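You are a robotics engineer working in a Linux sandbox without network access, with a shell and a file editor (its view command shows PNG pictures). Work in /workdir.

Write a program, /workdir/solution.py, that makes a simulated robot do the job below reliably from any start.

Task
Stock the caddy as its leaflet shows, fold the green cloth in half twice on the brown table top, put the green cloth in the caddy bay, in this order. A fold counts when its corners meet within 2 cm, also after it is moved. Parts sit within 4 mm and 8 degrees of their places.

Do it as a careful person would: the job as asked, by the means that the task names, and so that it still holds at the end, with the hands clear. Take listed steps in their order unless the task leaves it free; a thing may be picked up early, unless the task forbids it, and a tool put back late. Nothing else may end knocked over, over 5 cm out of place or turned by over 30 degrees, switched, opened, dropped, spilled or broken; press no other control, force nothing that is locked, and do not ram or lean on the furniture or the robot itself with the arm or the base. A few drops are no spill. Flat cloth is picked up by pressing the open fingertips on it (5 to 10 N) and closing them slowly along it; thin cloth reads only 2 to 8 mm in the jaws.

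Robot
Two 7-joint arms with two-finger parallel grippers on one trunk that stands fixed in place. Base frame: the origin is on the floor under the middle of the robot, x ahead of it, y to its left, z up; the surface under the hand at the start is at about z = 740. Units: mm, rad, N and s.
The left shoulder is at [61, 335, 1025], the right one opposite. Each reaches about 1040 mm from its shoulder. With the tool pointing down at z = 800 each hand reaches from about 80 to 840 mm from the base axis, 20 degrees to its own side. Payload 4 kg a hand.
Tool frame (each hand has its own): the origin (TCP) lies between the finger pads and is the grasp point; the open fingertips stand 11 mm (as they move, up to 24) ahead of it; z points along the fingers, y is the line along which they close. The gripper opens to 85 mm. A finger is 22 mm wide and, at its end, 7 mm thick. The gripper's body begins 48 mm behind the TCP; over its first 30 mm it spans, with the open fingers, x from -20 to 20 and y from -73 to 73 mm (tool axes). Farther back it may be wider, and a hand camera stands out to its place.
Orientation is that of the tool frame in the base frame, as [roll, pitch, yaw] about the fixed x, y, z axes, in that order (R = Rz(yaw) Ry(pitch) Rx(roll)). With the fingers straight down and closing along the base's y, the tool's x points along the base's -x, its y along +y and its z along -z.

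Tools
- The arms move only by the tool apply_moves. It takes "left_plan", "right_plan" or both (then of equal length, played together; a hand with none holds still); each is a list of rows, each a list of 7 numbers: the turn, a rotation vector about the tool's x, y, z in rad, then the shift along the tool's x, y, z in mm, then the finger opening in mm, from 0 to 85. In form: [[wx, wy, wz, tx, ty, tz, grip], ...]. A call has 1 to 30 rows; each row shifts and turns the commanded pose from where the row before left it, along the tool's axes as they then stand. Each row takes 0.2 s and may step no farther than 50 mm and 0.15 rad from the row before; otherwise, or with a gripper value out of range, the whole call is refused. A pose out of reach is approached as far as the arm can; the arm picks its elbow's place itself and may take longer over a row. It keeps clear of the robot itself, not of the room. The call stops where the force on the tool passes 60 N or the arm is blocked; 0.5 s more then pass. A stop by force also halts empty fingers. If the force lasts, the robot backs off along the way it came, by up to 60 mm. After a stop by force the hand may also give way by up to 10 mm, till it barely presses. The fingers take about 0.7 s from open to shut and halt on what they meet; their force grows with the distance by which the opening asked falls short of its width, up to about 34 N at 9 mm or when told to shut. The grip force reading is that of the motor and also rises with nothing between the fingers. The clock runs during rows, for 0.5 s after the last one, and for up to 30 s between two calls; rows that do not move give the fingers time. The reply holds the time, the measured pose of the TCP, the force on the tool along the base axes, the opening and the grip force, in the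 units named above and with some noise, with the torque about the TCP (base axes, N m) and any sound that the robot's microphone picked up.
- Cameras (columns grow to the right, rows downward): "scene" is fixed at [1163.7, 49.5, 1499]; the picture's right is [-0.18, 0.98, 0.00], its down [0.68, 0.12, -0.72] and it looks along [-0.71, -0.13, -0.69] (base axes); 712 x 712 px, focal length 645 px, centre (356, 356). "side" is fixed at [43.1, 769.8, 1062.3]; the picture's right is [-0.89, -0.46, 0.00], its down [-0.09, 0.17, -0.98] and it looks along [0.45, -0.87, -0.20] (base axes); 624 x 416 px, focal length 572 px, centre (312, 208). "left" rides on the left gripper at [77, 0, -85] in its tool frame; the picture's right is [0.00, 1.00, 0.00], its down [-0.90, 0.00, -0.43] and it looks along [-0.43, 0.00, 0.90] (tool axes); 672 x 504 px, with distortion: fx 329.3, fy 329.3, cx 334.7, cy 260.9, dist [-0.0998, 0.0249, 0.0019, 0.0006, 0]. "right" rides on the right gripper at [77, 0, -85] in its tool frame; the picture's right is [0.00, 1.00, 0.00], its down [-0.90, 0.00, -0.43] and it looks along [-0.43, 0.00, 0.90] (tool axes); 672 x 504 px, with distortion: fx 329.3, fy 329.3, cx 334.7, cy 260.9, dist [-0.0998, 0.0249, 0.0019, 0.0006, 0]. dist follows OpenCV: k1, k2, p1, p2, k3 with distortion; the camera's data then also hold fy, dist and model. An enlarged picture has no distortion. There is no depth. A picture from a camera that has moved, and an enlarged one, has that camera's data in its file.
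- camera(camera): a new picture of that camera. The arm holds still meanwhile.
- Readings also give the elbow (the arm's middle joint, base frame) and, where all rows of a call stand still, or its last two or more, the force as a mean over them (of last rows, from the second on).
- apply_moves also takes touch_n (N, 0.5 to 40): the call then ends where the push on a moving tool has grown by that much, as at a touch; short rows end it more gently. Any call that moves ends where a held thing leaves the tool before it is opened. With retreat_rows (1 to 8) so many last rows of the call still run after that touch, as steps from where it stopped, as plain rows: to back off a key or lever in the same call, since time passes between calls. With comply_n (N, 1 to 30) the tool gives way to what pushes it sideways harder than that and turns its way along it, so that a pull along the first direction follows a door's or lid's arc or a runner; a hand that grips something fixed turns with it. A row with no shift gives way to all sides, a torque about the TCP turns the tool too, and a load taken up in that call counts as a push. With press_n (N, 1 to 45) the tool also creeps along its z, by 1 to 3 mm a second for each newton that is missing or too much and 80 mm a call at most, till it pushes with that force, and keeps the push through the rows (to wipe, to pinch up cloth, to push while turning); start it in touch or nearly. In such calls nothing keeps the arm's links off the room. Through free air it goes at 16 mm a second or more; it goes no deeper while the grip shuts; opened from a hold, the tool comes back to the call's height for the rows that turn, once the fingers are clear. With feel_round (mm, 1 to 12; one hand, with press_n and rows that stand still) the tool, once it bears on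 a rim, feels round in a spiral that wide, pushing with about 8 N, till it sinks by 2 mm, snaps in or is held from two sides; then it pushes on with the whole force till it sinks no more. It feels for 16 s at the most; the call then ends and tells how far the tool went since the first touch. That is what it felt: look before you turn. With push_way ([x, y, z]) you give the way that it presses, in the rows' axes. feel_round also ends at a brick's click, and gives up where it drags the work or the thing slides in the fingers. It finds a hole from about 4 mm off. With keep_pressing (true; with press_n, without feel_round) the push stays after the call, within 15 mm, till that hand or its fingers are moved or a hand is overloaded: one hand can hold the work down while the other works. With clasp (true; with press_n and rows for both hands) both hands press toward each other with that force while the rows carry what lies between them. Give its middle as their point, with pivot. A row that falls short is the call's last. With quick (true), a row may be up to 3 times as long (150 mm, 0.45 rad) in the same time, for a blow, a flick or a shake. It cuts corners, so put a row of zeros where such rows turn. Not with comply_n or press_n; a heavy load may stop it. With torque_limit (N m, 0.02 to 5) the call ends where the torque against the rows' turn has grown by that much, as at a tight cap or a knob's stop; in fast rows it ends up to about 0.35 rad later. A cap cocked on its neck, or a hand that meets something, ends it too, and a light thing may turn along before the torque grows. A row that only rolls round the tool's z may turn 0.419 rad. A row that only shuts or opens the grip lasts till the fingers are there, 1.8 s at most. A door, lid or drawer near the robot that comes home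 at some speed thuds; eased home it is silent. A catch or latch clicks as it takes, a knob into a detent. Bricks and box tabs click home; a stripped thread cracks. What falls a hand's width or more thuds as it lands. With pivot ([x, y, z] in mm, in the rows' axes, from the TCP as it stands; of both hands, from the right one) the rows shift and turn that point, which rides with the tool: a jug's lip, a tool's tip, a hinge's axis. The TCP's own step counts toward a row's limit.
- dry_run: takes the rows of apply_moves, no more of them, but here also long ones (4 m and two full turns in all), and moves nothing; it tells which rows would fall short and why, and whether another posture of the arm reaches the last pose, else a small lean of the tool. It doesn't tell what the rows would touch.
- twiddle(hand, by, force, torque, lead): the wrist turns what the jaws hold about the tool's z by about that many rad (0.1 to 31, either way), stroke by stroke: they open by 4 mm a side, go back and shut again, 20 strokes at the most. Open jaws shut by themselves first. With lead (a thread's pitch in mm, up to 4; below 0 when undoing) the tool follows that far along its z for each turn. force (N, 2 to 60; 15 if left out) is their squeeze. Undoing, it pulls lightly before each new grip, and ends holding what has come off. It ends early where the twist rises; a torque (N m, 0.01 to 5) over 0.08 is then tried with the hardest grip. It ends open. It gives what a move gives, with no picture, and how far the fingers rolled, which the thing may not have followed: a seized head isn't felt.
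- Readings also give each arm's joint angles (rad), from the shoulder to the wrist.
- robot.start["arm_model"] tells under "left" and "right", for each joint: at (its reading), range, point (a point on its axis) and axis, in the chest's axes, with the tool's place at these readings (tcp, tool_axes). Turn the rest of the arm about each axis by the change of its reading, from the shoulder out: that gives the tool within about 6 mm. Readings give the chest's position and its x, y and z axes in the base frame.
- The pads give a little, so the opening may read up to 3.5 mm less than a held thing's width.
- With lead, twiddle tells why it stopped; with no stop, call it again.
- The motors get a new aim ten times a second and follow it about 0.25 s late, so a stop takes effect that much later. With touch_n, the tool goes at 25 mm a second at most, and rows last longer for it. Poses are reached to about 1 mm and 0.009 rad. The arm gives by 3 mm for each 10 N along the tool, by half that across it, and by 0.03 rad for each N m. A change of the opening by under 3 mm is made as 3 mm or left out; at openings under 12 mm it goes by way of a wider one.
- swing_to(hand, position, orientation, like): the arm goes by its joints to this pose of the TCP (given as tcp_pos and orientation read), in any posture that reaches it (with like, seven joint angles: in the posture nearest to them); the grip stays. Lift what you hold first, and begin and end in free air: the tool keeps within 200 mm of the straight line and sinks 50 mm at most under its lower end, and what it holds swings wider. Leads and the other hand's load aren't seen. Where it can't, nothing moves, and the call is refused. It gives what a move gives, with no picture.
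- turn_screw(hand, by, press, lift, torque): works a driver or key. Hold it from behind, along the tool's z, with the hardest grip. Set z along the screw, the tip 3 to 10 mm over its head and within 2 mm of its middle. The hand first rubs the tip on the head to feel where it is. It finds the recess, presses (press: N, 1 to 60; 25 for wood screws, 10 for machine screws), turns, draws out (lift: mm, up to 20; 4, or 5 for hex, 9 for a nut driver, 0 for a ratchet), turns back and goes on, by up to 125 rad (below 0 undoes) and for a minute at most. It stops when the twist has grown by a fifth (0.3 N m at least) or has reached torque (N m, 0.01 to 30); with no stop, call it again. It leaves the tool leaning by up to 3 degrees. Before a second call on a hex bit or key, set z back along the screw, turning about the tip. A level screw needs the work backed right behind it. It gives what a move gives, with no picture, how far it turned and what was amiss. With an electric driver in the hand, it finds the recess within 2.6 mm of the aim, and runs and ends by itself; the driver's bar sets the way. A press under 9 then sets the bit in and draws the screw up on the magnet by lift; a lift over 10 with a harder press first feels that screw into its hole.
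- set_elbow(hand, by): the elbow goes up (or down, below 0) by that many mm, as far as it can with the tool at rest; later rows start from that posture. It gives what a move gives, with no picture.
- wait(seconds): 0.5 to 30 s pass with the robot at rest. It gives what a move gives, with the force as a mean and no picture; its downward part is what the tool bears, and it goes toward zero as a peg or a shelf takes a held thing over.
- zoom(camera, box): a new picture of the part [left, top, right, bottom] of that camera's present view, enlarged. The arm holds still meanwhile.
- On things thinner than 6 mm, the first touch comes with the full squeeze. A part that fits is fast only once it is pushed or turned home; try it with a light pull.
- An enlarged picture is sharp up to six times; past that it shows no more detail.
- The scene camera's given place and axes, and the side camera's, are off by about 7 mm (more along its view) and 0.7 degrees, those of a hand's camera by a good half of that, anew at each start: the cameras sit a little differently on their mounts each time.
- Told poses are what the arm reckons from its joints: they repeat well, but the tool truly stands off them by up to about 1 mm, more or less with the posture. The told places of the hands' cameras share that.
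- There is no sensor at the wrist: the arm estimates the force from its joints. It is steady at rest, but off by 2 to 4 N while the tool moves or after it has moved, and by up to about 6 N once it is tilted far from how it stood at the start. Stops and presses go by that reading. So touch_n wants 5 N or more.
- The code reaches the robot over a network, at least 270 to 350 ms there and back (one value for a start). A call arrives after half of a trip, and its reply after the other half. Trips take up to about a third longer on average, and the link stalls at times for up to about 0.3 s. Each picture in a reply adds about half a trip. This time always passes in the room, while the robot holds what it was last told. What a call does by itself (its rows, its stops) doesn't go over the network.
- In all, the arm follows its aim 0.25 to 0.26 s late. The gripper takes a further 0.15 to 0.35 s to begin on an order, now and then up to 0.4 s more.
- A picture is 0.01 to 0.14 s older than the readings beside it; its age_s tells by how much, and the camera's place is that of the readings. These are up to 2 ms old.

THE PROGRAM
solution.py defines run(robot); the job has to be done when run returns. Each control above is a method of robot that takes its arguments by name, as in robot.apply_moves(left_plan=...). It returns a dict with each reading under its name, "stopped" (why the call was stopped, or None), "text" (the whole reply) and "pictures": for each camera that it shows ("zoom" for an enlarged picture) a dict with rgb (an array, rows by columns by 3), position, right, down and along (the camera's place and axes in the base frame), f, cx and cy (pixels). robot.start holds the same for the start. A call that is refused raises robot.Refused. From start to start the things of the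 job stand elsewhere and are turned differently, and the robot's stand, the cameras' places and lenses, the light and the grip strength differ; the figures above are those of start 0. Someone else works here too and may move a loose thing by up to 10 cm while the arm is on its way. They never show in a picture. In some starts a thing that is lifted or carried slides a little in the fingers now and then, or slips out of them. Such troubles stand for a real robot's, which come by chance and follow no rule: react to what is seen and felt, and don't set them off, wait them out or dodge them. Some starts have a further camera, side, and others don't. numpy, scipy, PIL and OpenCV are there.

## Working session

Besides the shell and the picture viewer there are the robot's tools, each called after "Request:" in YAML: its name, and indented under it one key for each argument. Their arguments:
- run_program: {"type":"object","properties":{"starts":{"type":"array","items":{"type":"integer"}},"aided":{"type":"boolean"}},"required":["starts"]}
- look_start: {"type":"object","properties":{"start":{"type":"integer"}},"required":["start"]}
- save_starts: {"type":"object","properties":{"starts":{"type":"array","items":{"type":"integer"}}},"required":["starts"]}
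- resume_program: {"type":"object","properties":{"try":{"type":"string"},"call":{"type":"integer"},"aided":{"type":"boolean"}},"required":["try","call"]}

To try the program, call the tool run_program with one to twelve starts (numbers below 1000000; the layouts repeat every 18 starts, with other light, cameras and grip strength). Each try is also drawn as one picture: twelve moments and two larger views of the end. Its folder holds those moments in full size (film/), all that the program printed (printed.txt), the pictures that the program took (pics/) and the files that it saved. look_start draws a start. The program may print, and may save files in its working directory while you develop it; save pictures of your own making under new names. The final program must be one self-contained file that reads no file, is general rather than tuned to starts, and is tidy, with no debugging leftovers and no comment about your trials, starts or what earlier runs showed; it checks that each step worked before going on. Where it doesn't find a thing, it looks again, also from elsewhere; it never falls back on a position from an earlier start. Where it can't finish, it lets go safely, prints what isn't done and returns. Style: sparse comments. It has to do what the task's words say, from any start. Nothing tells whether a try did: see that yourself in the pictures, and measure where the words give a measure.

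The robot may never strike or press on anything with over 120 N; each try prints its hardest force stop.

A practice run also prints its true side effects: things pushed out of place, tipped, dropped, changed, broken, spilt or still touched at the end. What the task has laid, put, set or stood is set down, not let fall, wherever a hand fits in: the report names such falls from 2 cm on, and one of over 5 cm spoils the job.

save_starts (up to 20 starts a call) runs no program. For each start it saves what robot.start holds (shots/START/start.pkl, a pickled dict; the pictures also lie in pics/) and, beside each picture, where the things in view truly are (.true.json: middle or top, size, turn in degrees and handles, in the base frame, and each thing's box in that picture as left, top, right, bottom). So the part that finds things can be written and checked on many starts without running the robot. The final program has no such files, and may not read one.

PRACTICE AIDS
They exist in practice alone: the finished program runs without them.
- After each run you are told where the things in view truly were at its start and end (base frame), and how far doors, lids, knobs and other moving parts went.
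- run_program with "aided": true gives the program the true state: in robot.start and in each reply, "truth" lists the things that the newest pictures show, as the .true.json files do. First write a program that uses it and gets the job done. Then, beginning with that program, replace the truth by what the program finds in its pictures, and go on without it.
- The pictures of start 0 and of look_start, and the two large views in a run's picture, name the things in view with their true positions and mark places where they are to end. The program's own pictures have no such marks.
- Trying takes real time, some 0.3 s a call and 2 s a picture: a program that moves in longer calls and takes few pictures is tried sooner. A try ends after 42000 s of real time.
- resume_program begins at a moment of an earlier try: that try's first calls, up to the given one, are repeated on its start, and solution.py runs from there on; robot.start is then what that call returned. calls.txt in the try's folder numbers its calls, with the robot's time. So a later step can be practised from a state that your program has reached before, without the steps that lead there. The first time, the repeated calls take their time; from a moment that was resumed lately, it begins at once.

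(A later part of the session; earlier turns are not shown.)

Request:
run_program:
  starts: [434,435,447,446,436,438,455,449,450,457,441,451]
  aided: true

```text
start 434: the program ran to its end; ended at 326 s after 148 calls; force stops 0; side effects: none; picture: runs/052_start434/film.png
truly, at the start (base frame, mm): blue caddy middle [559.0, -338.0, 773.0], turned 87.0 degrees; filler tub middle [486.0, -115.0, 761.0], turned -24.0 degrees; roller sleeve middle [725.0, -142.0, 778.0], turned 81.0 degrees; stain bottle middle [561.0, -146.0, 773.0], turned -150.0 degrees; green cloth middle [531.0, 128.0, 741.0], its own corners [[332.0, -22.0, 741.0], [630.0, -87.0, 741.0], [716.0, 267.0, 741.0], [418.0, 332.0, 741.0]], 100% lying open; brown table top top [680.0, 225.0, 740.0], turned -90.0 degrees; caddy bay top [524.0, -336.0, 746.0], turned 87.0 degrees; leaflet middle [874.0, -209.0, 873.0], turned -86.0 degrees; white mailer right inner wall middle [490.0, 387.0, 741.0], turned to 0.0 degrees (shut 90.0, open 0.0)
truly, at the end (base frame, mm): blue caddy middle [621.0, -337.0, 773.0], turned 87.0 degrees; filler tub middle [745.0, -406.0, 767.0], turned -42.0 degrees; roller sleeve middle [748.0, -340.0, 800.0], turned -24.0 degrees; stain bottle middle [752.0, -283.0, 779.0], turned 101.0 degrees; green cloth middle [594.0, -341.0, 754.0], its own corners [[682.0, -263.0, 749.0], [675.0, -271.0, 753.0], [679.0, -268.0, 747.0], [674.0, -269.0, 749.0]], 27% lying open; brown table top top [680.0, 225.0, 740.0], turned -90.0 degrees; caddy bay top [586.0, -335.0, 746.0], turned 87.0 degrees; white mailer right front ear middle [405.0, 460.0, 741.0], turned to -0.0 degrees (shut 90.0, open 0.0); white mailer front wall middle [404.0,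 570.0, 741.0], turned to 0.0 degrees (shut 90.0, open 0.0); white mailer right outer wall middle [490.0, 452.0, 741.0], turned to -0.0 degrees (shut 90.0, open 0.0); white mailer right wall top middle [490.0, 419.0, 741.0], turned to 0.0 degrees (shut 90.0, open 0.0); white mailer middle [490.0, 570.0, 741.0], turned -90.0 degrees; white mailer right inner wall middle [490.0, 387.0, 741.0], turned to 0.0 degrees (shut 90.0, open 0.0); white mailer right back ear middle [575.0, 460.0, 741.0], turned to 0.0 degrees (shut 90.0, open 0.0); white mailer left front ear middle [405.0, 680.0, 741.0], turned to -0.0 degrees (shut 90.0, open 0.0); white mailer back wall middle [576.0, 570.0, 741.0], turned to -0.0 degrees (shut 90.0, open 0.0)
truly, parts that move: white mailer right inner wall turns from 90 (shut) to 0 (open) degrees: 0 at the start, 0 to 0 on the way, 0 at the end; white mailer right front ear turns from 90 (shut) to 0 (open) degrees: -0 at the start, -0 to -0 on the way, -0 at the end; white mailer front wall turns from 90 (shut) to 0 (open) degrees: 0 at the start, 0 to 0 on the way, 0 at the end; white mailer right outer wall turns from 90 (shut) to 0 (open) degrees: -0 at the start, -0 to -0 on the way, -0 at the end; white mailer right wall top turns from 90 (shut) to 0 (open) degrees: 0 at the start, 0 to 0 on the way, 0 at the end; white mailer right back ear turns from 90 (shut) to 0 (open) degrees: 0 at the start, 0 to 0 on the way, 0 at the end; white mailer left front ear turns from 90 (shut) to 0 (open) degrees: -0 at the start, -0 to -0 on the way, -0 at the end; white mailer back wall turns from 90 (shut) to 0 (open) degrees: -0 at the start, -0 to -0 on the way, -0 at the end

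start 435: the program ran to its end; ended at 376 s after 168 calls; force stops 0; side effects: none; picture: runs/052_start435/film.png
truly, at the start (base frame, mm): blue caddy middle [586.0, -272.0, 773.0], turned 98.0 degrees; filler tub middle [480.0, -79.0, 761.0], turned -69.0 degrees; roller sleeve middle [788.0, -63.0, 778.0], turned -115.0 degrees; stain bottle middle [580.0, -102.0, 773.0], turned 115.0 degrees; green cloth middle [553.0, 152.0, 741.0], its own corners [[400.0, -44.0, 741.0], [705.0, -30.0, 741.0], [697.0, 334.0, 741.0], [393.0, 321.0, 741.0]], 100% lying open; brown table top top [730.0, 275.0, 740.0], turned -90.0 degrees; caddy bay top [551.0, -276.0, 746.0], turned 98.0 degrees; white mailer right inner wall middle [540.0, 437.0, 741.0], turned to 0.0 degrees (shut 90.0, open 0.0); white mailer right wall top middle [540.0, 469.0, 741.0], turned to 0.0 degrees (shut 90.0, open 0.0)
truly, at the end (base frame, mm): blue caddy middle [664.0, -236.0, 773.0], turned 97.0 degrees; filler tub middle [799.0, -279.0, 767.0], turned -61.0 degrees; roller sleeve middle [789.0, -213.0, 800.0], turned -167.0 degrees; stain bottle middle [782.0, -159.0, 779.0], turned 18.0 degrees; green cloth middle [641.0, -243.0, 754.0], its own corners [[713.0, -151.0, 750.0], [707.0, -158.0, 752.0], [710.0, -154.0, 747.0], [704.0, -155.0, 749.0]], 26% lying open; brown table top top [730.0, 275.0, 740.0], turned -90.0 degrees; caddy bay top [630.0, -241.0, 746.0], turned 97.0 degrees; white mailer right front ear middle [455.0, 510.0, 741.0], turned to -0.0 degrees (shut 90.0, open 0.0); white mailer front wall middle [454.0, 620.0, 741.0], turned to 0.0 degrees (shut 90.0, open 0.0); white mailer right wall top middle [540.0, 469.0, 741.0], turned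 to 0.0 degrees (shut 90.0, open 0.0); white mailer right outer wall middle [540.0, 502.0, 741.0], turned to -0.0 degrees (shut 90.0, open 0.0); white mailer right inner wall middle [540.0, 437.0, 741.0], turned to 0.0 degrees (shut 90.0, open 0.0); white mailer middle [540.0, 620.0, 741.0], turned -90.0 degrees; white mailer right back ear middle [624.0, 510.0, 741.0], turned to 0.0 degrees (shut 90.0, open 0.0); white mailer left front ear middle [455.0, 730.0, 741.0], turned to -0.0 degrees (shut 90.0, open 0.0); white mailer back wall middle [626.0, 620.0, 741.0], turned to -0.0 degrees (shut 90.0, open 0.0)
truly, parts that move: white mailer right inner wall turns from 90 (shut) to 0 (open) degrees: 0 at the start, 0 to 0 on the way, 0 at the end; white mailer right wall top turns from 90 (shut) to 0 (open) degrees: 0 at the start, 0 to 0 on the way, 0 at the end; white mailer right front ear turns from 90 (shut) to 0 (open) degrees: -0 at the start, -0 to -0 on the way, -0 at the end; white mailer front wall turns from 90 (shut) to 0 (open) degrees: 0 at the start, 0 to 0 on the way, 0 at the end; white mailer right outer wall turns from 90 (shut) to 0 (open) degrees: -0 at the start, -0 to -0 on the way, -0 at the end; white mailer right back ear turns from 90 (shut) to 0 (open) degrees: 0 at the start, 0 to 0 on the way, 0 at the end; white mailer left front ear turns from 90 (shut) to 0 (open) degrees: -0 at the start, -0 to -0 on the way, -0 at the end; white mailer back wall turns from 90 (shut) to 0 (open) degrees: -0 at the start, -0 to -0 on the way, -0 at the end

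start 447: the program ran to its end; ended at 441 s after 202 calls; force stops 0; side effects: none; picture: runs/052_start447/film.png
truly, at the start (base frame, mm): blue caddy middle [571.0, -253.0, 773.0], turned 90.0 degrees; filler tub middle [468.0, -81.0, 761.0], turned -104.0 degrees; roller sleeve middle [541.0, -69.0, 778.0], turned 39.0 degrees; stain bottle middle [703.0, -9.0, 774.0], turned -43.0 degrees; green cloth middle [593.0, 180.0, 741.0], its own corners [[430.0, -8.0, 741.0], [734.0, -10.0, 741.0], [745.0, 354.0, 741.0], [442.0, 357.0, 741.0]], 100% lying open; brown table top top [680.0, 275.0, 740.0], turned -90.0 degrees; caddy bay top [536.0, -253.0, 746.0], turned 90.0 degrees; white mailer right inner wall middle [490.0, 437.0, 741.0], turned to 0.0 degrees (shut 90.0, open 0.0); white mailer right wall top middle [490.0, 469.0, 741.0], turned to 0.0 degrees (shut 90.0, open 0.0)
truly, at the end (base frame, mm): blue caddy middle [598.0, -293.0, 773.0], turned 77.0 degrees; filler tub middle [709.0, -380.0, 767.0], turned 109.0 degrees; roller sleeve middle [725.0, -316.0, 800.0], turned 152.0 degrees; stain bottle middle [737.0, -262.0, 779.0], turned -154.0 degrees; green cloth middle [573.0, -290.0, 751.0], its own corners [[676.0, -229.0, 748.0], [667.0, -231.0, 752.0], [673.0, -240.0, 747.0], [669.0, -239.0, 748.0]], 28% lying open; brown table top top [680.0, 275.0, 740.0], turned -90.0 degrees; caddy bay top [564.0, -284.0, 746.0], turned 77.0 degrees; white mailer right front ear middle [405.0, 510.0, 741.0], turned to -0.0 degrees (shut 90.0, open 0.0); white mailer right wall top middle [490.0, 469.0, 741.0], turned to 0.0 degrees (shut 90.0, open 0.0); white mailer right outer wall middle [490.0, 502.0, 741.0], turned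 to -0.0 degrees (shut 90.0, open 0.0); white mailer right inner wall middle [490.0, 437.0, 741.0], turned to 0.0 degrees (shut 90.0, open 0.0); white mailer front wall middle [404.0, 620.0, 741.0], turned to 0.0 degrees (shut 90.0, open 0.0); white mailer middle [490.0, 620.0, 741.0], turned -90.0 degrees; white mailer right back ear middle [574.0, 510.0, 741.0], turned to 0.0 degrees (shut 90.0, open 0.0); white mailer back wall middle [576.0, 620.0, 741.0], turned to -0.0 degrees (shut 90.0, open 0.0); white mailer left front ear middle [405.0, 730.0, 741.0], turned to -0.0 degrees (shut 90.0, open 0.0)
truly, parts that move: white mailer right inner wall turns from 90 (shut) to 0 (open) degrees: 0 at the start, 0 to 0 on the way, 0 at the end; white mailer right wall top turns from 90 (shut) to 0 (open) degrees: 0 at the start, 0 to 0 on the way, 0 at the end; white mailer right front ear turns from 90 (shut) to 0 (open) degrees: -0 at the start, -0 to -0 on the way, -0 at the end; white mailer right outer wall turns from 90 (shut) to 0 (open) degrees: -0 at the start, -0 to -0 on the way, -0 at the end; white mailer front wall turns from 90 (shut) to 0 (open) degrees: 0 at the start, 0 to 0 on the way, 0 at the end; white mailer right back ear turns from 90 (shut) to 0 (open) degrees: 0 at the start, 0 to 0 on the way, 0 at the end; white mailer back wall turns from 90 (shut) to 0 (open) degrees: -0 at the start, -0 to -0 on the way, -0 at the end; white mailer left front ear turns from 90 (shut) to 0 (open) degrees: -0 at the start, -0 to -0 on the way, -0 at the end

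start 446: the program ran to its end; ended at 312 s after 148 calls; force stops 0; side effects: none; picture: runs/052_start446/film.png
truly, at the start (base frame, mm): blue caddy middle [668.0, -265.0, 773.0], turned -90.0 degrees; filler tub middle [498.0, -110.0, 761.0], turned -163.0 degrees; roller sleeve middle [829.0, -106.0, 778.0], turned -6.0 degrees; stain bottle middle [622.0, -122.0, 773.0], turned 12.0 degrees; green cloth middle [609.0, 202.0, 741.0], its own corners [[465.0, 0.0, 741.0], [769.0, 27.0, 741.0], [745.0, 391.0, 741.0], [441.0, 364.0, 741.0]], 100% lying open; brown table top top [780.0, 275.0, 740.0], turned -90.0 degrees; caddy bay top [703.0, -266.0, 746.0], turned -90.0 degrees
truly, at the end (base frame, mm): blue caddy middle [721.0, -266.0, 773.0], turned -90.0 degrees; filler tub middle [593.0, -207.0, 767.0], turned 114.0 degrees; roller sleeve middle [593.0, -272.0, 800.0], turned -20.0 degrees; stain bottle middle [595.0, -329.0, 779.0], turned 28.0 degrees; green cloth middle [767.0, -280.0, 752.0], its own corners [[858.0, -202.0, 747.0], [844.0, -201.0, 753.0], [850.0, -207.0, 747.0], [849.0, -212.0, 749.0]], 27% lying open; brown table top top [780.0, 275.0, 740.0], turned -90.0 degrees; caddy bay top [756.0, -265.0, 746.0], turned -90.0 degrees; white mailer right front ear middle [505.0, 510.0, 741.0], turned to -0.0 degrees (shut 90.0, open 0.0); white mailer front wall middle [504.0, 620.0, 741.0], turned to 0.0 degrees (shut 90.0, open 0.0); white mailer right wall top middle [590.0, 469.0, 741.0], turned to 0.0 degrees (shut 90.0, open 0.0); white mailer right outer wall middle [590.0, 502.0, 741.0], turned to -0.0 degrees (shut 90.0, open 0.0); white mailer right inner wall middle [590.0, 437.0, 741.0], turned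 to 0.0 degrees (shut 90.0, open 0.0); white mailer middle [590.0, 620.0, 741.0], turned -90.0 degrees; white mailer left front ear middle [505.0, 730.0, 741.0], turned to -0.0 degrees (shut 90.0, open 0.0); white mailer right back ear middle [674.0, 510.0, 741.0], turned to 0.0 degrees (shut 90.0, open 0.0); white mailer back wall middle [676.0, 620.0, 741.0], turned to -0.0 degrees (shut 90.0, open 0.0)
truly, parts that move: white mailer right front ear turns from 90 (shut) to 0 (open) degrees: -0 at the start, -0 to -0 on the way, -0 at the end; white mailer front wall turns from 90 (shut) to 0 (open) degrees: 0 at the start, 0 to 0 on the way, 0 at the end; white mailer right wall top turns from 90 (shut) to 0 (open) degrees: 0 at the start, 0 to 0 on the way, 0 at the end; white mailer right outer wall turns from 90 (shut) to 0 (open) degrees: -0 at the start, -0 to -0 on the way, -0 at the end; white mailer right inner wall turns from 90 (shut) to 0 (open) degrees: 0 at the start, 0 to 0 on the way, 0 at the end; white mailer left front ear turns from 90 (shut) to 0 (open) degrees: -0 at the start, -0 to -0 on the way, -0 at the end; white mailer right back ear turns from 90 (shut) to 0 (open) degrees: 0 at the start, 0 to 0 on the way, 0 at the end; white mailer back wall turns from 90 (shut) to 0 (open) degrees: -0 at the start, -0 to -0 on the way, -0 at the end

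start 436: the program ran to its end; ended at 373 s after 173 calls; force stops 0; side effects: none; picture: runs/052_start436/film.png
truly, at the start (base frame, mm): blue caddy middle [513.0, -364.0, 773.0], turned -91.0 degrees; filler tub middle [706.0, -125.0, 761.0], turned 80.0 degrees; roller sleeve middle [653.0, -205.0, 778.0], turned -27.0 degrees; stain bottle middle [496.0, -170.0, 773.0], turned 81.0 degrees; green cloth middle [586.0, 98.0, 741.0], its own corners [[415.0, -83.0, 741.0], [719.0, -98.0, 741.0], [746.0, 266.0, 741.0], [441.0, 281.0, 741.0]], 100% lying open; brown table top top [680.0, 175.0, 740.0], turned -90.0 degrees; caddy bay top [548.0, -364.0, 746.0], turned -91.0 degrees; white mailer right inner wall middle [490.0, 337.0, 741.0], turned to 0.0 degrees (shut 90.0, open 0.0); white mailer right wall top middle [490.0, 369.0, 741.0], turned to 0.0 degrees (shut 90.0, open 0.0)
truly, at the end (base frame, mm): blue caddy middle [444.0, -364.0, 773.0], turned -91.0 degrees; filler tub middle [318.0, -302.0, 767.0], turned 42.0 degrees; roller sleeve middle [318.0, -368.0, 800.0], turned -178.0 degrees; stain bottle middle [316.0, -425.0, 779.0], turned 155.0 degrees; green cloth middle [487.0, -368.0, 751.0], its own corners [[578.0, -291.0, 749.0], [567.0, -293.0, 752.0], [578.0, -298.0, 747.0], [573.0, -298.0, 749.0]], 27% lying open; caddy bay top [479.0, -365.0, 746.0], turned -91.0 degrees; white mailer front wall middle [404.0, 520.0, 741.0], turned to 0.0 degrees (shut 90.0, open 0.0); white mailer right front ear middle [405.0, 410.0, 741.0], turned to -0.0 degrees (shut 90.0, open 0.0); white mailer right outer wall middle [490.0, 402.0, 741.0], turned to -0.0 degrees (shut 90.0, open 0.0); white mailer left front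 ear middle [405.0, 630.0, 741.0], turned to -0.0 degrees (shut 90.0, open 0.0); white mailer right wall top middle [490.0, 369.0, 741.0], turned to 0.0 degrees (shut 90.0, open 0.0); white mailer right inner wall middle [490.0, 337.0, 741.0], turned to 0.0 degrees (shut 90.0, open 0.0); white mailer left outer wall middle [490.0, 638.0, 741.0], turned to -0.0 degrees (shut 90.0, open 0.0); white mailer left inner wall middle [490.0, 703.0, 741.0], turned to 0.0 degrees (shut 90.0, open 0.0); white mailer right lid wing middle [661.0, 422.0, 741.0], turned to 0.0 degrees (shut 90.0, open 0.0); touch-up paint pot middle [420.0, 785.0, 755.0], turned -90.0 degrees
truly, parts that move: white mailer right inner wall turns from 90 (shut) to 0 (open) degrees: 0 at the start, 0 to 0 on the way, 0 at the end; white mailer right wall top turns from 90 (shut) to 0 (open) degrees: 0 at the start, 0 to 0 on the way, 0 at the end; white mailer front wall turns from 90 (shut) to 0 (open) degrees: 0 at the start, 0 to 0 on the way, 0 at the end; white mailer right front ear turns from 90 (shut) to 0 (open) degrees: -0 at the start, -0 to -0 on the way, -0 at the end; white mailer right outer wall turns from 90 (shut) to 0 (open) degrees: -0 at the start, -0 to -0 on the way, -0 at the end; white mailer left front ear turns from 90 (shut) to 0 (open) degrees: -0 at the start, -0 to -0 on the way, -0 at the end; white mailer left outer wall turns from 90 (shut) to 0 (open) degrees: -0 at the start, -0 to -0 on the way, -0 at the end; white mailer back wall turns from 90 (shut) to 0 (open) degrees: -0 at the start, -0 to -0 on the way, -0 at the end

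start 438: the program ran to its end; ended at 346 s after 161 calls; force stops 0; side effects: none; picture: runs/052_start438/film.png
truly, at the start (base frame, mm): blue caddy middle [521.0, -358.0, 773.0], turned -84.0 degrees; filler tub middle [379.0, -185.0, 761.0], turned -3.0 degrees; roller sleeve middle [668.0, -192.0, 778.0], turned 33.0 degrees; stain bottle middle [540.0, -196.0, 773.0], turned -97.0 degrees; green cloth middle [526.0, 93.0, 741.0], its own corners [[371.0, -101.0, 741.0], [676.0, -91.0, 741.0], [672.0, 274.0, 741.0], [367.0, 264.0, 741.0]], 100% lying open; brown table top top [680.0, 175.0, 740.0], turned -90.0 degrees; caddy bay top [556.0, -354.0, 746.0], turned -84.0 degrees
truly, at the end (base frame, mm): blue caddy middle [478.0, -359.0, 773.0], turned -83.0 degrees; filler tub middle [344.0, -315.0, 767.0], turned -96.0 degrees; roller sleeve middle [351.0, -380.0, 800.0], turned -104.0 degrees; stain bottle middle [358.0, -436.0, 779.0], turned -17.0 degrees; green cloth middle [531.0, -360.0, 755.0], its own corners [[592.0, -260.0, 748.0], [587.0, -267.0, 752.0], [594.0, -270.0, 747.0], [589.0, -272.0, 748.0]], 26% lying open; brown table top top [680.0, 175.0, 740.0], turned -90.0 degrees; caddy bay top [512.0, -354.0, 746.0], turned -83.0 degrees; white mailer front wall middle [404.0, 520.0, 741.0], turned to 0.0 degrees (shut 90.0, open 0.0); white mailer right front ear middle [405.0, 410.0, 741.0], turned to -0.0 degrees (shut 90.0, open 0.0); white mailer middle [490.0, 520.0, 741.0], turned -90.0 degrees; white mailer right outer wall middle [490.0, 402.0, 741.0], turned to -0.0 degrees (shut 90.0, open 0.0); white mailer left front ear middle [405.0, 630.0, 741.0], turned to -0.0 degrees (shut 90.0, open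 0.0); white mailer right wall top middle [490.0, 369.0, 741.0], turned to 0.0 degrees (shut 90.0, open 0.0); white mailer right inner wall middle [490.0, 337.0, 741.0], turned to 0.0 degrees (shut 90.0, open 0.0); white mailer left outer wall middle [490.0, 638.0, 741.0], turned to -0.0 degrees (shut 90.0, open 0.0); white mailer back wall middle [576.0, 520.0, 741.0], turned to -0.0 degrees (shut 90.0, open 0.0)
truly, parts that move: white mailer front wall turns from 90 (shut) to 0 (open) degrees: 0 at the start, 0 to 0 on the way, 0 at the end; white mailer right front ear turns from 90 (shut) to 0 (open) degrees: -0 at the start, -0 to -0 on the way, -0 at the end; white mailer right outer wall turns from 90 (shut) to 0 (open) degrees: -0 at the start, -0 to -0 on the way, -0 at the end; white mailer left front ear turns from 90 (shut) to 0 (open) degrees: -0 at the start, -0 to -0 on the way, -0 at the end; white mailer right wall top turns from 90 (shut) to 0 (open) degrees: 0 at the start, 0 to 0 on the way, 0 at the end; white mailer right inner wall turns from 90 (shut) to 0 (open) degrees: 0 at the start, 0 to 0 on the way, 0 at the end; white mailer left outer wall turns from 90 (shut) to 0 (open) degrees: -0 at the start, -0 to -0 on the way, -0 at the end; white mailer back wall turns from 90 (shut) to 0 (open) degrees: -0 at the start, -0 to -0 on the way, -0 at the end

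start 455: the program ran to its end; ended at 306 s after 139 calls; force stops 0; side effects: none; picture: runs/052_start455/film.png
truly, at the start (base frame, mm): blue caddy middle [610.0, -221.0, 773.0], turned -94.0 degrees; filler tub middle [632.0, -48.0, 761.0], turned -83.0 degrees; roller sleeve middle [514.0, -35.0, 778.0], turned -174.0 degrees; stain bottle middle [711.0, -20.0, 773.0], turned -94.0 degrees; green cloth middle [572.0, 241.0, 741.0], its own corners [[412.0, 51.0, 741.0], [717.0, 53.0, 741.0], [723.0, 418.0, 741.0], [418.0, 415.0, 741.0]], 100% lying open; brown table top top [730.0, 325.0, 740.0], turned -90.0 degrees; caddy bay top [645.0, -223.0, 746.0], turned -94.0 degrees; white mailer right inner wall middle [540.0, 487.0, 741.0], turned to 0.0 degrees (shut 90.0, open 0.0); white mailer right wall top middle [540.0, 519.0, 741.0], turned to 0.0 degrees (shut 90.0, open 0.0); white mailer right outer wall middle [540.0, 552.0, 741.0], turned to -0.0 degrees (shut 90.0, open 0.0); white mailer right front ear middle [455.0, 560.0, 741.0], turned to -0.0 degrees (shut 90.0, open 0.0); white mailer right back ear middle [624.0, 560.0, 741.0], turned to 0.0 degrees (shut 90.0, open 0.0)
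truly, at the end (base frame, mm): blue caddy middle [610.0, -221.0, 773.0], turned -94.0 degrees; filler tub middle [487.0, -154.0, 767.0], turned -94.0 degrees; roller sleeve middle [481.0, -219.0, 800.0], turned 174.0 degrees; stain bottle middle [478.0, -275.0, 779.0], turned -38.0 degrees; green cloth middle [656.0, -235.0, 755.0], its own corners [[747.0, -161.0, 747.0], [738.0, -166.0, 752.0], [734.0, -161.0, 747.0], [731.0, -163.0, 749.0]], 24% lying open; brown table top top [730.0, 325.0, 740.0], turned -90.0 degrees; caddy bay top [645.0, -223.0, 746.0], turned -94.0 degrees; white mailer right front ear middle [455.0, 560.0, 741.0], turned to -0.0 degrees (shut 90.0, open 0.0); white mailer right inner wall middle [540.0, 487.0, 741.0], turned to 0.0 degrees (shut 90.0, open 0.0); white mailer right wall top middle [540.0, 519.0, 741.0], turned to 0.0 degrees (shut 90.0, open 0.0); white mailer right outer wall middle [540.0, 552.0, 741.0], turned to -0.0 degrees (shut 90.0, open 0.0); white mailer front wall middle [454.0, 670.0, 741.0], turned to 0.0 degrees (shut 90.0, open 0.0); white mailer middle [540.0, 670.0, 741.0], turned -90.0 degrees; white mailer right back ear middle [624.0, 560.0, 741.0], turned to 0.0 degrees (shut 90.0, open 0.0); white mailer back wall middle [626.0, 670.0, 741.0], turned to -0.0 degrees (shut 90.0, open 0.0); white mailer right lid wing middle [711.0, 572.0, 741.0], turned to 0.0 degrees (shut 90.0, open 0.0)
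truly, parts that move: white mailer right inner wall turns from 90 (shut) to 0 (open) degrees: 0 at the start, 0 to 0 on the way, 0 at the end; white mailer right wall top turns from 90 (shut) to 0 (open) degrees: 0 at the start, 0 to 0 on the way, 0 at the end; white mailer right outer wall turns from 90 (shut) to 0 (open) degrees: -0 at the start, -0 to -0 on the way, -0 at the end; white mailer right front ear turns from 90 (shut) to 0 (open) degrees: -0 at the start, -0 to -0 on the way, -0 at the end; white mailer right back ear turns from 90 (shut) to 0 (open) degrees: 0 at the start, 0 to 0 on the way, 0 at the end; white mailer front wall turns from 90 (shut) to 0 (open) degrees: 0 at the start, 0 to 0 on the way, 0 at the end; white mailer back wall turns from 90 (shut) to 0 (open) degrees: -0 at the start, -0 to -0 on the way, -0 at the end; white mailer right lid wing turns from 90 (shut) to 0 (open) degrees: 0 at the start, 0 to 0 on the way, 0 at the end

start 449: the program ran to its end; ended at 288 s after 139 calls; force stops 0; side effects: none; picture: runs/052_start449/film.png
truly, at the start (base frame, mm): blue caddy middle [545.0, -367.0, 773.0], turned -89.0 degrees; filler tub middle [631.0, -197.0, 761.0], turned 122.0 degrees; roller sleeve middle [479.0, -162.0, 778.0], turned -133.0 degrees; stain bottle middle [405.0, -229.0, 773.0], turned -40.0 degrees; green cloth middle [557.0, 68.0, 741.0], its own corners [[380.0, -107.0, 741.0], [684.0, -132.0, 741.0], [722.0, 231.0, 741.0], [418.0, 255.0, 741.0]], 100% lying open; brown table top top [680.0, 175.0, 740.0], turned -90.0 degrees; caddy bay top [580.0, -367.0, 746.0], turned -89.0 degrees; white mailer right inner wall middle [490.0, 337.0, 741.0], turned to 0.0 degrees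 (shut 90.0, open 0.0)
truly, at the end (base frame, mm): blue caddy middle [545.0, -367.0, 773.0], turned -89.0 degrees; filler tub middle [417.0, -309.0, 767.0], turned 85.0 degrees; roller sleeve middle [417.0, -375.0, 800.0], turned -162.0 degrees; stain bottle middle [419.0, -431.0, 779.0], turned -24.0 degrees; green cloth middle [594.0, -377.0, 753.0], its own corners [[673.0, -289.0, 750.0], [667.0, -296.0, 753.0], [670.0, -294.0, 747.0], [665.0, -296.0, 749.0]], 27% lying open; brown table top top [680.0, 175.0, 740.0], turned -90.0 degrees; caddy bay top [580.0, -367.0, 746.0], turned -89.0 degrees; white mailer front wall middle [404.0, 520.0, 741.0], turned to 0.0 degrees (shut 90.0, open 0.0); white mailer right front ear middle [405.0, 410.0, 741.0], turned to -0.0 degrees (shut 90.0, open 0.0); white mailer middle [490.0, 520.0, 741.0], turned -90.0 degrees; white mailer right outer wall middle [490.0, 402.0, 741.0], turned to -0.0 degrees (shut 90.0, open 0.0); white mailer left front ear middle [405.0, 630.0, 741.0], turned to -0.0 degrees (shut 90.0, open 0.0); white mailer right wall top middle [490.0, 369.0, 741.0], turned to 0.0 degrees (shut 90.0, open 0.0); white mailer right inner wall middle [490.0, 337.0, 741.0], turned to 0.0 degrees (shut 90.0, open 0.0); white mailer left outer wall middle [490.0, 638.0, 741.0], turned to -0.0 degrees (shut 90.0, open 0.0); white mailer back wall middle [576.0, 520.0, 741.0], turned to -0.0 degrees (shut 90.0, open 0.0)
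truly, parts that move: white mailer right inner wall turns from 90 (shut) to 0 (open) degrees: 0 at the start, 0 to 0 on the way, 0 at the end; white mailer front wall turns from 90 (shut) to 0 (open) degrees: 0 at the start, 0 to 0 on the way, 0 at the end; white mailer right front ear turns from 90 (shut) to 0 (open) degrees: -0 at the start, -0 to -0 on the way, -0 at the end; white mailer right outer wall turns from 90 (shut) to 0 (open) degrees: -0 at the start, -0 to -0 on the way, -0 at the end; white mailer left front ear turns from 90 (shut) to 0 (open) degrees: -0 at the start, -0 to -0 on the way, -0 at the end; white mailer right wall top turns from 90 (shut) to 0 (open) degrees: 0 at the start, 0 to 0 on the way, 0 at the end; white mailer left outer wall turns from 90 (shut) to 0 (open) degrees: -0 at the start, -0 to -0 on the way, -0 at the end; white mailer back wall turns from 90 (shut) to 0 (open) degrees: -0 at the start, -0 to -0 on the way, -0 at the end

start 450: the program ran to its end; ended at 309 s after 140 calls; force stops 0; side effects: none; picture: runs/052_start450/film.png
truly, at the start (base frame, mm): blue caddy middle [570.0, -308.0, 773.0], turned -90.0 degrees; filler tub middle [717.0, -26.0, 761.0], turned 116.0 degrees; roller sleeve middle [703.0, -115.0, 778.0], turned -26.0 degrees; stain bottle middle [401.0, -156.0, 773.0], turned 150.0 degrees; green cloth middle [547.0, 122.0, 741.0], its own corners [[386.0, -67.0, 741.0], [691.0, -67.0, 741.0], [699.0, 298.0, 741.0], [394.0, 298.0, 741.0]], 100% lying open; brown table top top [680.0, 225.0, 740.0], turned -90.0 degrees; caddy bay top [605.0, -308.0, 746.0], turned -90.0 degrees; white mailer right inner wall middle [490.0, 387.0, 741.0], turned to 0.0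 degrees (shut 90.0, open 0.0); white mailer right wall top middle [490.0, 419.0, 741.0], turned to 0.0 degrees (shut 90.0, open 0.0)
truly, at the end (base frame, mm): blue caddy middle [570.0, -308.0, 773.0], turned -90.0 degrees; filler tub middle [443.0, -249.0, 767.0], turned -78.0 degrees; roller sleeve middle [443.0, -315.0, 800.0], turned -101.0 degrees; stain bottle middle [442.0, -372.0, 779.0], turned -151.0 degrees; green cloth middle [619.0, -316.0, 755.0], its own corners [[691.0, -225.0, 748.0], [684.0, -235.0, 752.0], [695.0, -234.0, 747.0], [691.0, -234.0, 749.0]], 25% lying open; brown table top top [680.0, 225.0, 740.0], turned -90.0 degrees; caddy bay top [605.0, -308.0, 746.0], turned -90.0 degrees; white mailer right front ear middle [405.0, 460.0, 741.0], turned to -0.0 degrees (shut 90.0, open 0.0); white mailer front wall middle [404.0, 570.0, 741.0], turned to 0.0 degrees (shut 90.0, open 0.0); white mailer right outer wall middle [490.0, 452.0, 741.0], turned to -0.0 degrees (shut 90.0, open 0.0); white mailer right wall top middle [490.0, 419.0, 741.0], turned to 0.0 degrees (shut 90.0, open 0.0); white mailer middle [490.0, 570.0, 741.0], turned -90.0 degrees; white mailer right inner wall middle [490.0, 387.0, 741.0], turned to 0.0 degrees (shut 90.0, open 0.0); white mailer right back ear middle [574.0, 460.0, 741.0], turned to 0.0 degrees (shut 90.0, open 0.0); white mailer left front ear middle [405.0, 680.0, 741.0], turned to -0.0 degrees (shut 90.0, open 0.0); white mailer back wall middle [576.0, 570.0, 741.0], turned to -0.0 degrees (shut 90.0, open 0.0)
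truly, parts that move: white mailer right inner wall turns from 90 (shut) to 0 (open) degrees: 0 at the start, 0 to 0 on the way, 0 at the end; white mailer right wall top turns from 90 (shut) to 0 (open) degrees: 0 at the start, 0 to 0 on the way, 0 at the end; white mailer right front ear turns from 90 (shut) to 0 (open) degrees: -0 at the start, -0 to -0 on the way, -0 at the end; white mailer front wall turns from 90 (shut) to 0 (open) degrees: 0 at the start, 0 to 0 on the way, 0 at the end; white mailer right outer wall turns from 90 (shut) to 0 (open) degrees: -0 at the start, -0 to -0 on the way, -0 at the end; white mailer right back ear turns from 90 (shut) to 0 (open) degrees: 0 at the start, 0 to 0 on the way, 0 at the end; white mailer left front ear turns from 90 (shut) to 0 (open) degrees: -0 at the start, -0 to -0 on the way, -0 at the end; white mailer back wall turns from 90 (shut) to 0 (open) degrees: -0 at the start, -0 to -0 on the way, -0 at the end

start 457: the program ran to its end; ended at 304 s after 139 calls; force stops 0; side effects: none; picture: runs/052_start457/film.png
truly, at the start (base frame, mm): blue caddy middle [538.0, -224.0, 773.0], turned -89.0 degrees; filler tub middle [614.0, -35.0, 761.0], turned -85.0 degrees; roller sleeve middle [734.0, -25.0, 778.0], turned 23.0 degrees; stain bottle middle [514.0, -86.0, 773.0], turned -84.0 degrees; green cloth middle [545.0, 197.0, 741.0], its own corners [[389.0, 3.0, 741.0], [694.0, 12.0, 741.0], [691.0, 377.0, 741.0], [386.0, 368.0, 741.0]], 100% lying open; brown table top top [680.0, 325.0, 740.0], turned -90.0 degrees; caddy bay top [573.0, -223.0, 746.0], turned -89.0 degrees; white mailer right inner wall middle [490.0, 487.0, 741.0], turned to 0.0 degrees (shut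 90.0, open 0.0); leaflet middle [873.0, 107.0, 873.0], turned -91.0 degrees; white mailer right wall top middle [490.0, 519.0, 741.0], turned to 0.0 degrees (shut 90.0, open 0.0)
truly, at the end (base frame, mm): blue caddy middle [538.0, -224.0, 773.0], turned -89.0 degrees; filler tub middle [409.0, -167.0, 767.0], turned -137.0 degrees; roller sleeve middle [409.0, -233.0, 800.0], turned 25.0 degrees; stain bottle middle [411.0, -289.0, 779.0], turned -104.0 degrees; green cloth middle [580.0, -234.0, 755.0], its own corners [[666.0, -154.0, 748.0], [657.0, -158.0, 752.0], [659.0, -157.0, 747.0], [654.0, -157.0, 749.0]], 25% lying open; brown table top top [680.0, 325.0, 740.0], turned -90.0 degrees; caddy bay top [573.0, -223.0, 746.0], turned -89.0 degrees; white mailer right front ear middle [405.0, 560.0, 741.0], turned to -0.0 degrees (shut 90.0, open 0.0); white mailer right inner wall middle [490.0, 487.0, 741.0], turned to 0.0 degrees (shut 90.0, open 0.0); white mailer right wall top middle [490.0, 519.0, 741.0], turned to 0.0 degrees (shut 90.0, open 0.0); white mailer right outer wall middle [490.0, 552.0, 741.0], turned to -0.0 degrees (shut 90.0, open 0.0); white mailer front wall middle [404.0, 670.0, 741.0], turned to 0.0 degrees (shut 90.0, open 0.0); white mailer right back ear middle [575.0, 560.0, 741.0], turned to 0.0 degrees (shut 90.0, open 0.0); white mailer middle [490.0, 670.0, 741.0], turned -90.0 degrees; white mailer back wall middle [576.0, 670.0, 741.0], turned to -0.0 degrees (shut 90.0, open 0.0); white mailer right lid wing middle [661.0, 571.0, 741.0], turned to 0.0 degrees (shut 90.0, open 0.0)
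truly, parts that move: white mailer right inner wall turns from 90 (shut) to 0 (open) degrees: 0 at the start, 0 to 0 on the way, 0 at the end; white mailer right wall top turns from 90 (shut) to 0 (open) degrees: 0 at the start, 0 to 0 on the way, 0 at the end; white mailer right front ear turns from 90 (shut) to 0 (open) degrees: -0 at the start, -0 to -0 on the way, -0 at the end; white mailer right outer wall turns from 90 (shut) to 0 (open) degrees: -0 at the start, -0 to -0 on the way, -0 at the end; white mailer front wall turns from 90 (shut) to 0 (open) degrees: 0 at the start, 0 to 0 on the way, 0 at the end; white mailer right back ear turns from 90 (shut) to 0 (open) degrees: 0 at the start, 0 to 0 on the way, 0 at the end; white mailer back wall turns from 90 (shut) to 0 (open) degrees: -0 at the start, -0 to -0 on the way, -0 at the end; white mailer right lid wing turns from 90 (shut) to 0 (open) degrees: 0 at the start, 0 to 0 on the way, 0 at the end

start 441: the program ran to its end; ended at 448 s after 219 calls; force stops 0; side effects: none; picture: runs/052_start441/film.png
truly, at the start (base frame, mm): blue caddy middle [604.0, -321.0, 773.0], turned -92.0 degrees; filler tub middle [782.0, -122.0, 761.0], turned 38.0 degrees; roller sleeve middle [479.0, -118.0, 778.0], turned 3.0 degrees; stain bottle middle [594.0, -117.0, 773.0], turned 131.0 degrees; green cloth middle [594.0, 123.0, 741.0], its own corners [[485.0, -100.0, 741.0], [780.0, -24.0, 741.0], [697.0, 331.0, 741.0], [402.0, 255.0, 741.0]], 100% lying open; brown table top top [730.0, 225.0, 740.0], turned -90.0 degrees; caddy bay top [639.0, -322.0, 746.0], turned -92.0 degrees; white mailer right inner wall middle [540.0, 387.0, 741.0], turned to 0.0 degrees (shut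 90.0, open 0.0); white mailer right wall top middle [540.0, 419.0, 741.0], turned to 0.0 degrees (shut 90.0, open 0.0); white mailer right outer wall middle [540.0, 452.0, 741.0], turned to -0.0 degrees (shut 90.0, open 0.0); white mailer right front ear middle [455.0, 460.0, 741.0], turned to -0.0 degrees (shut 90.0, open 0.0); white mailer right back ear middle [624.0, 460.0, 741.0], turned to 0.0 degrees (shut 90.0, open 0.0)
truly, at the end (base frame, mm): blue caddy middle [603.0, -321.0, 773.0], turned -92.0 degrees; filler tub middle [478.0, -257.0, 767.0], turned 30.0 degrees; roller sleeve middle [476.0, -323.0, 800.0], turned -29.0 degrees; stain bottle middle [474.0, -379.0, 779.0], turned -99.0 degrees; green cloth middle [649.0, -330.0, 754.0], its own corners [[734.0, -250.0, 750.0], [728.0, -256.0, 752.0], [731.0, -254.0, 747.0], [727.0, -255.0, 749.0]], 27% lying open; brown table top top [730.0, 225.0, 740.0], turned -90.0 degrees; caddy bay top [638.0, -322.0, 746.0], turned -92.0 degrees; white mailer right front ear middle [455.0, 460.0, 741.0], turned to -0.0 degrees (shut 90.0, open 0.0); white mailer right outer wall middle [540.0, 452.0, 741.0], turned to -0.0 degrees (shut 90.0, open 0.0); white mailer right wall top middle [540.0, 419.0, 741.0], turned to 0.0 degrees (shut 90.0, open 0.0); white mailer middle [540.0, 570.0, 741.0], turned -90.0 degrees; white mailer right inner wall middle [540.0, 387.0, 741.0], turned to 0.0 degrees (shut 90.0, open 0.0); white mailer right back ear middle [624.0, 460.0, 741.0], turned to 0.0 degrees (shut 90.0, open 0.0); white mailer back wall middle [626.0, 570.0, 741.0], turned to -0.0 degrees (shut 90.0, open 0.0); white mailer left back ear middle [624.0, 680.0, 741.0], turned to 0.0 degrees (shut 90.0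, open 0.0); white mailer right lid wing middle [711.0, 472.0, 741.0], turned to 0.0 degrees (shut 90.0, open 0.0)
truly, parts that move: white mailer right inner wall turns from 90 (shut) to 0 (open) degrees: 0 at the start, 0 to 0 on the way, 0 at the end; white mailer right wall top turns from 90 (shut) to 0 (open) degrees: 0 at the start, 0 to 0 on the way, 0 at the end; white mailer right outer wall turns from 90 (shut) to 0 (open) degrees: -0 at the start, -0 to -0 on the way, -0 at the end; white mailer right front ear turns from 90 (shut) to 0 (open) degrees: -0 at the start, -0 to -0 on the way, -0 at the end; white mailer right back ear turns from 90 (shut) to 0 (open) degrees: 0 at the start, 0 to 0 on the way, 0 at the end; white mailer back wall turns from 90 (shut) to 0 (open) degrees: -0 at the start, -0 to -0 on the way, -0 at the end; white mailer right lid wing turns from 90 (shut) to 0 (open) degrees: 0 at the start, 0 to 0 on the way, 0 at the end; white mailer lid turns from 90 (shut) to 0 (open) degrees: -0 at the start, -0 to -0 on the way, -0 at the end

start 451: the program ran to its end; ended at 361 s after 165 calls; force stops 0; side effects: none; picture: runs/052_start451/film.png
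truly, at the start (base frame, mm): blue caddy middle [617.0, -213.0, 773.0], turned -86.0 degrees; filler tub middle [536.0, -36.0, 761.0], turned -29.0 degrees; roller sleeve middle [692.0, -16.0, 778.0], turned 94.0 degrees; stain bottle middle [608.0, -17.0, 773.0], turned 150.0 degrees; green cloth middle [673.0, 227.0, 742.0], its own corners [[555.0, 15.0, 741.0], [810.0, 69.0, 741.0], [796.0, 418.0, 742.0], [495.0, 375.0, 741.0]], 99% lying open; brown table top top [780.0, 325.0, 740.0], turned -90.0 degrees; caddy bay top [652.0, -211.0, 746.0], turned -86.0 degrees; white mailer right inner wall middle [590.0, 487.0, 741.0], turned to 0.0 degrees (shut 90.0, open 0.0); white mailer right wall top middle [590.0, 519.0, 741.0], turned to 0.0 degrees (shut 90.0, open 0.0); white mailer right front ear middle [505.0, 560.0, 741.0], turned to -0.0 degrees (shut 90.0, open 0.0); white mailer right outer wall middle [590.0, 552.0, 741.0], turned to -0.0 degrees (shut 90.0, open 0.0)
truly, at the end (base frame, mm): blue caddy middle [617.0, -213.0, 773.0], turned -86.0 degrees; filler tub middle [486.0, -162.0, 767.0], turned -81.0 degrees; roller sleeve middle [491.0, -228.0, 800.0], turned 68.0 degrees; stain bottle middle [495.0, -285.0, 779.0], turned -146.0 degrees; green cloth middle [663.0, -213.0, 755.0], its own corners [[743.0, -129.0, 749.0], [736.0, -138.0, 752.0], [733.0, -129.0, 747.0], [735.0, -131.0, 748.0]], 23% lying open; brown table top top [780.0, 325.0, 740.0], turned -90.0 degrees; caddy bay top [652.0, -211.0, 746.0], turned -86.0 degrees; white mailer right front ear middle [505.0, 560.0, 741.0], turned to -0.0 degrees (shut 90.0, open 0.0); white mailer right inner wall middle [590.0, 487.0, 741.0], turned to 0.0 degrees (shut 90.0, open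 0.0); white mailer right wall top middle [590.0, 519.0, 741.0], turned to 0.0 degrees (shut 90.0, open 0.0); white mailer right outer wall middle [590.0, 552.0, 741.0], turned to -0.0 degrees (shut 90.0, open 0.0); white mailer front wall middle [504.0, 670.0, 741.0], turned to 0.0 degrees (shut 90.0, open 0.0); white mailer middle [590.0, 670.0, 741.0], turned -90.0 degrees
truly, parts that move: white mailer right inner wall turns from 90 (shut) to 0 (open) degrees: 0 at the start, 0 to 0 on the way, 0 at the end; white mailer right wall top turns from 90 (shut) to 0 (open) degrees: 0 at the start, 0 to 0 on the way, 0 at the end; white mailer right front ear turns from 90 (shut) to 0 (open) degrees: -0 at the start, -0 to -0 on the way, -0 at the end; white mailer right outer wall turns from 90 (shut) to 0 (open) degrees: -0 at the start, -0 to -0 on the way, -0 at the end; white mailer front wall turns from 90 (shut) to 0 (open) degrees: 0 at the start, 0 to 0 on the way, 0 at the end; white mailer right back ear turns from 90 (shut) to 0 (open) degrees: 0 at the start, 0 to 0 on the way, 0 at the end; white mailer left front ear turns from 90 (shut) to 0 (open) degrees: -0 at the start, -0 to -0 on the way, -0 at the end; white mailer back wall turns from 90 (shut) to 0 (open) degrees: -0 at the start, -0 to -0 on the way, -0 at the end
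```

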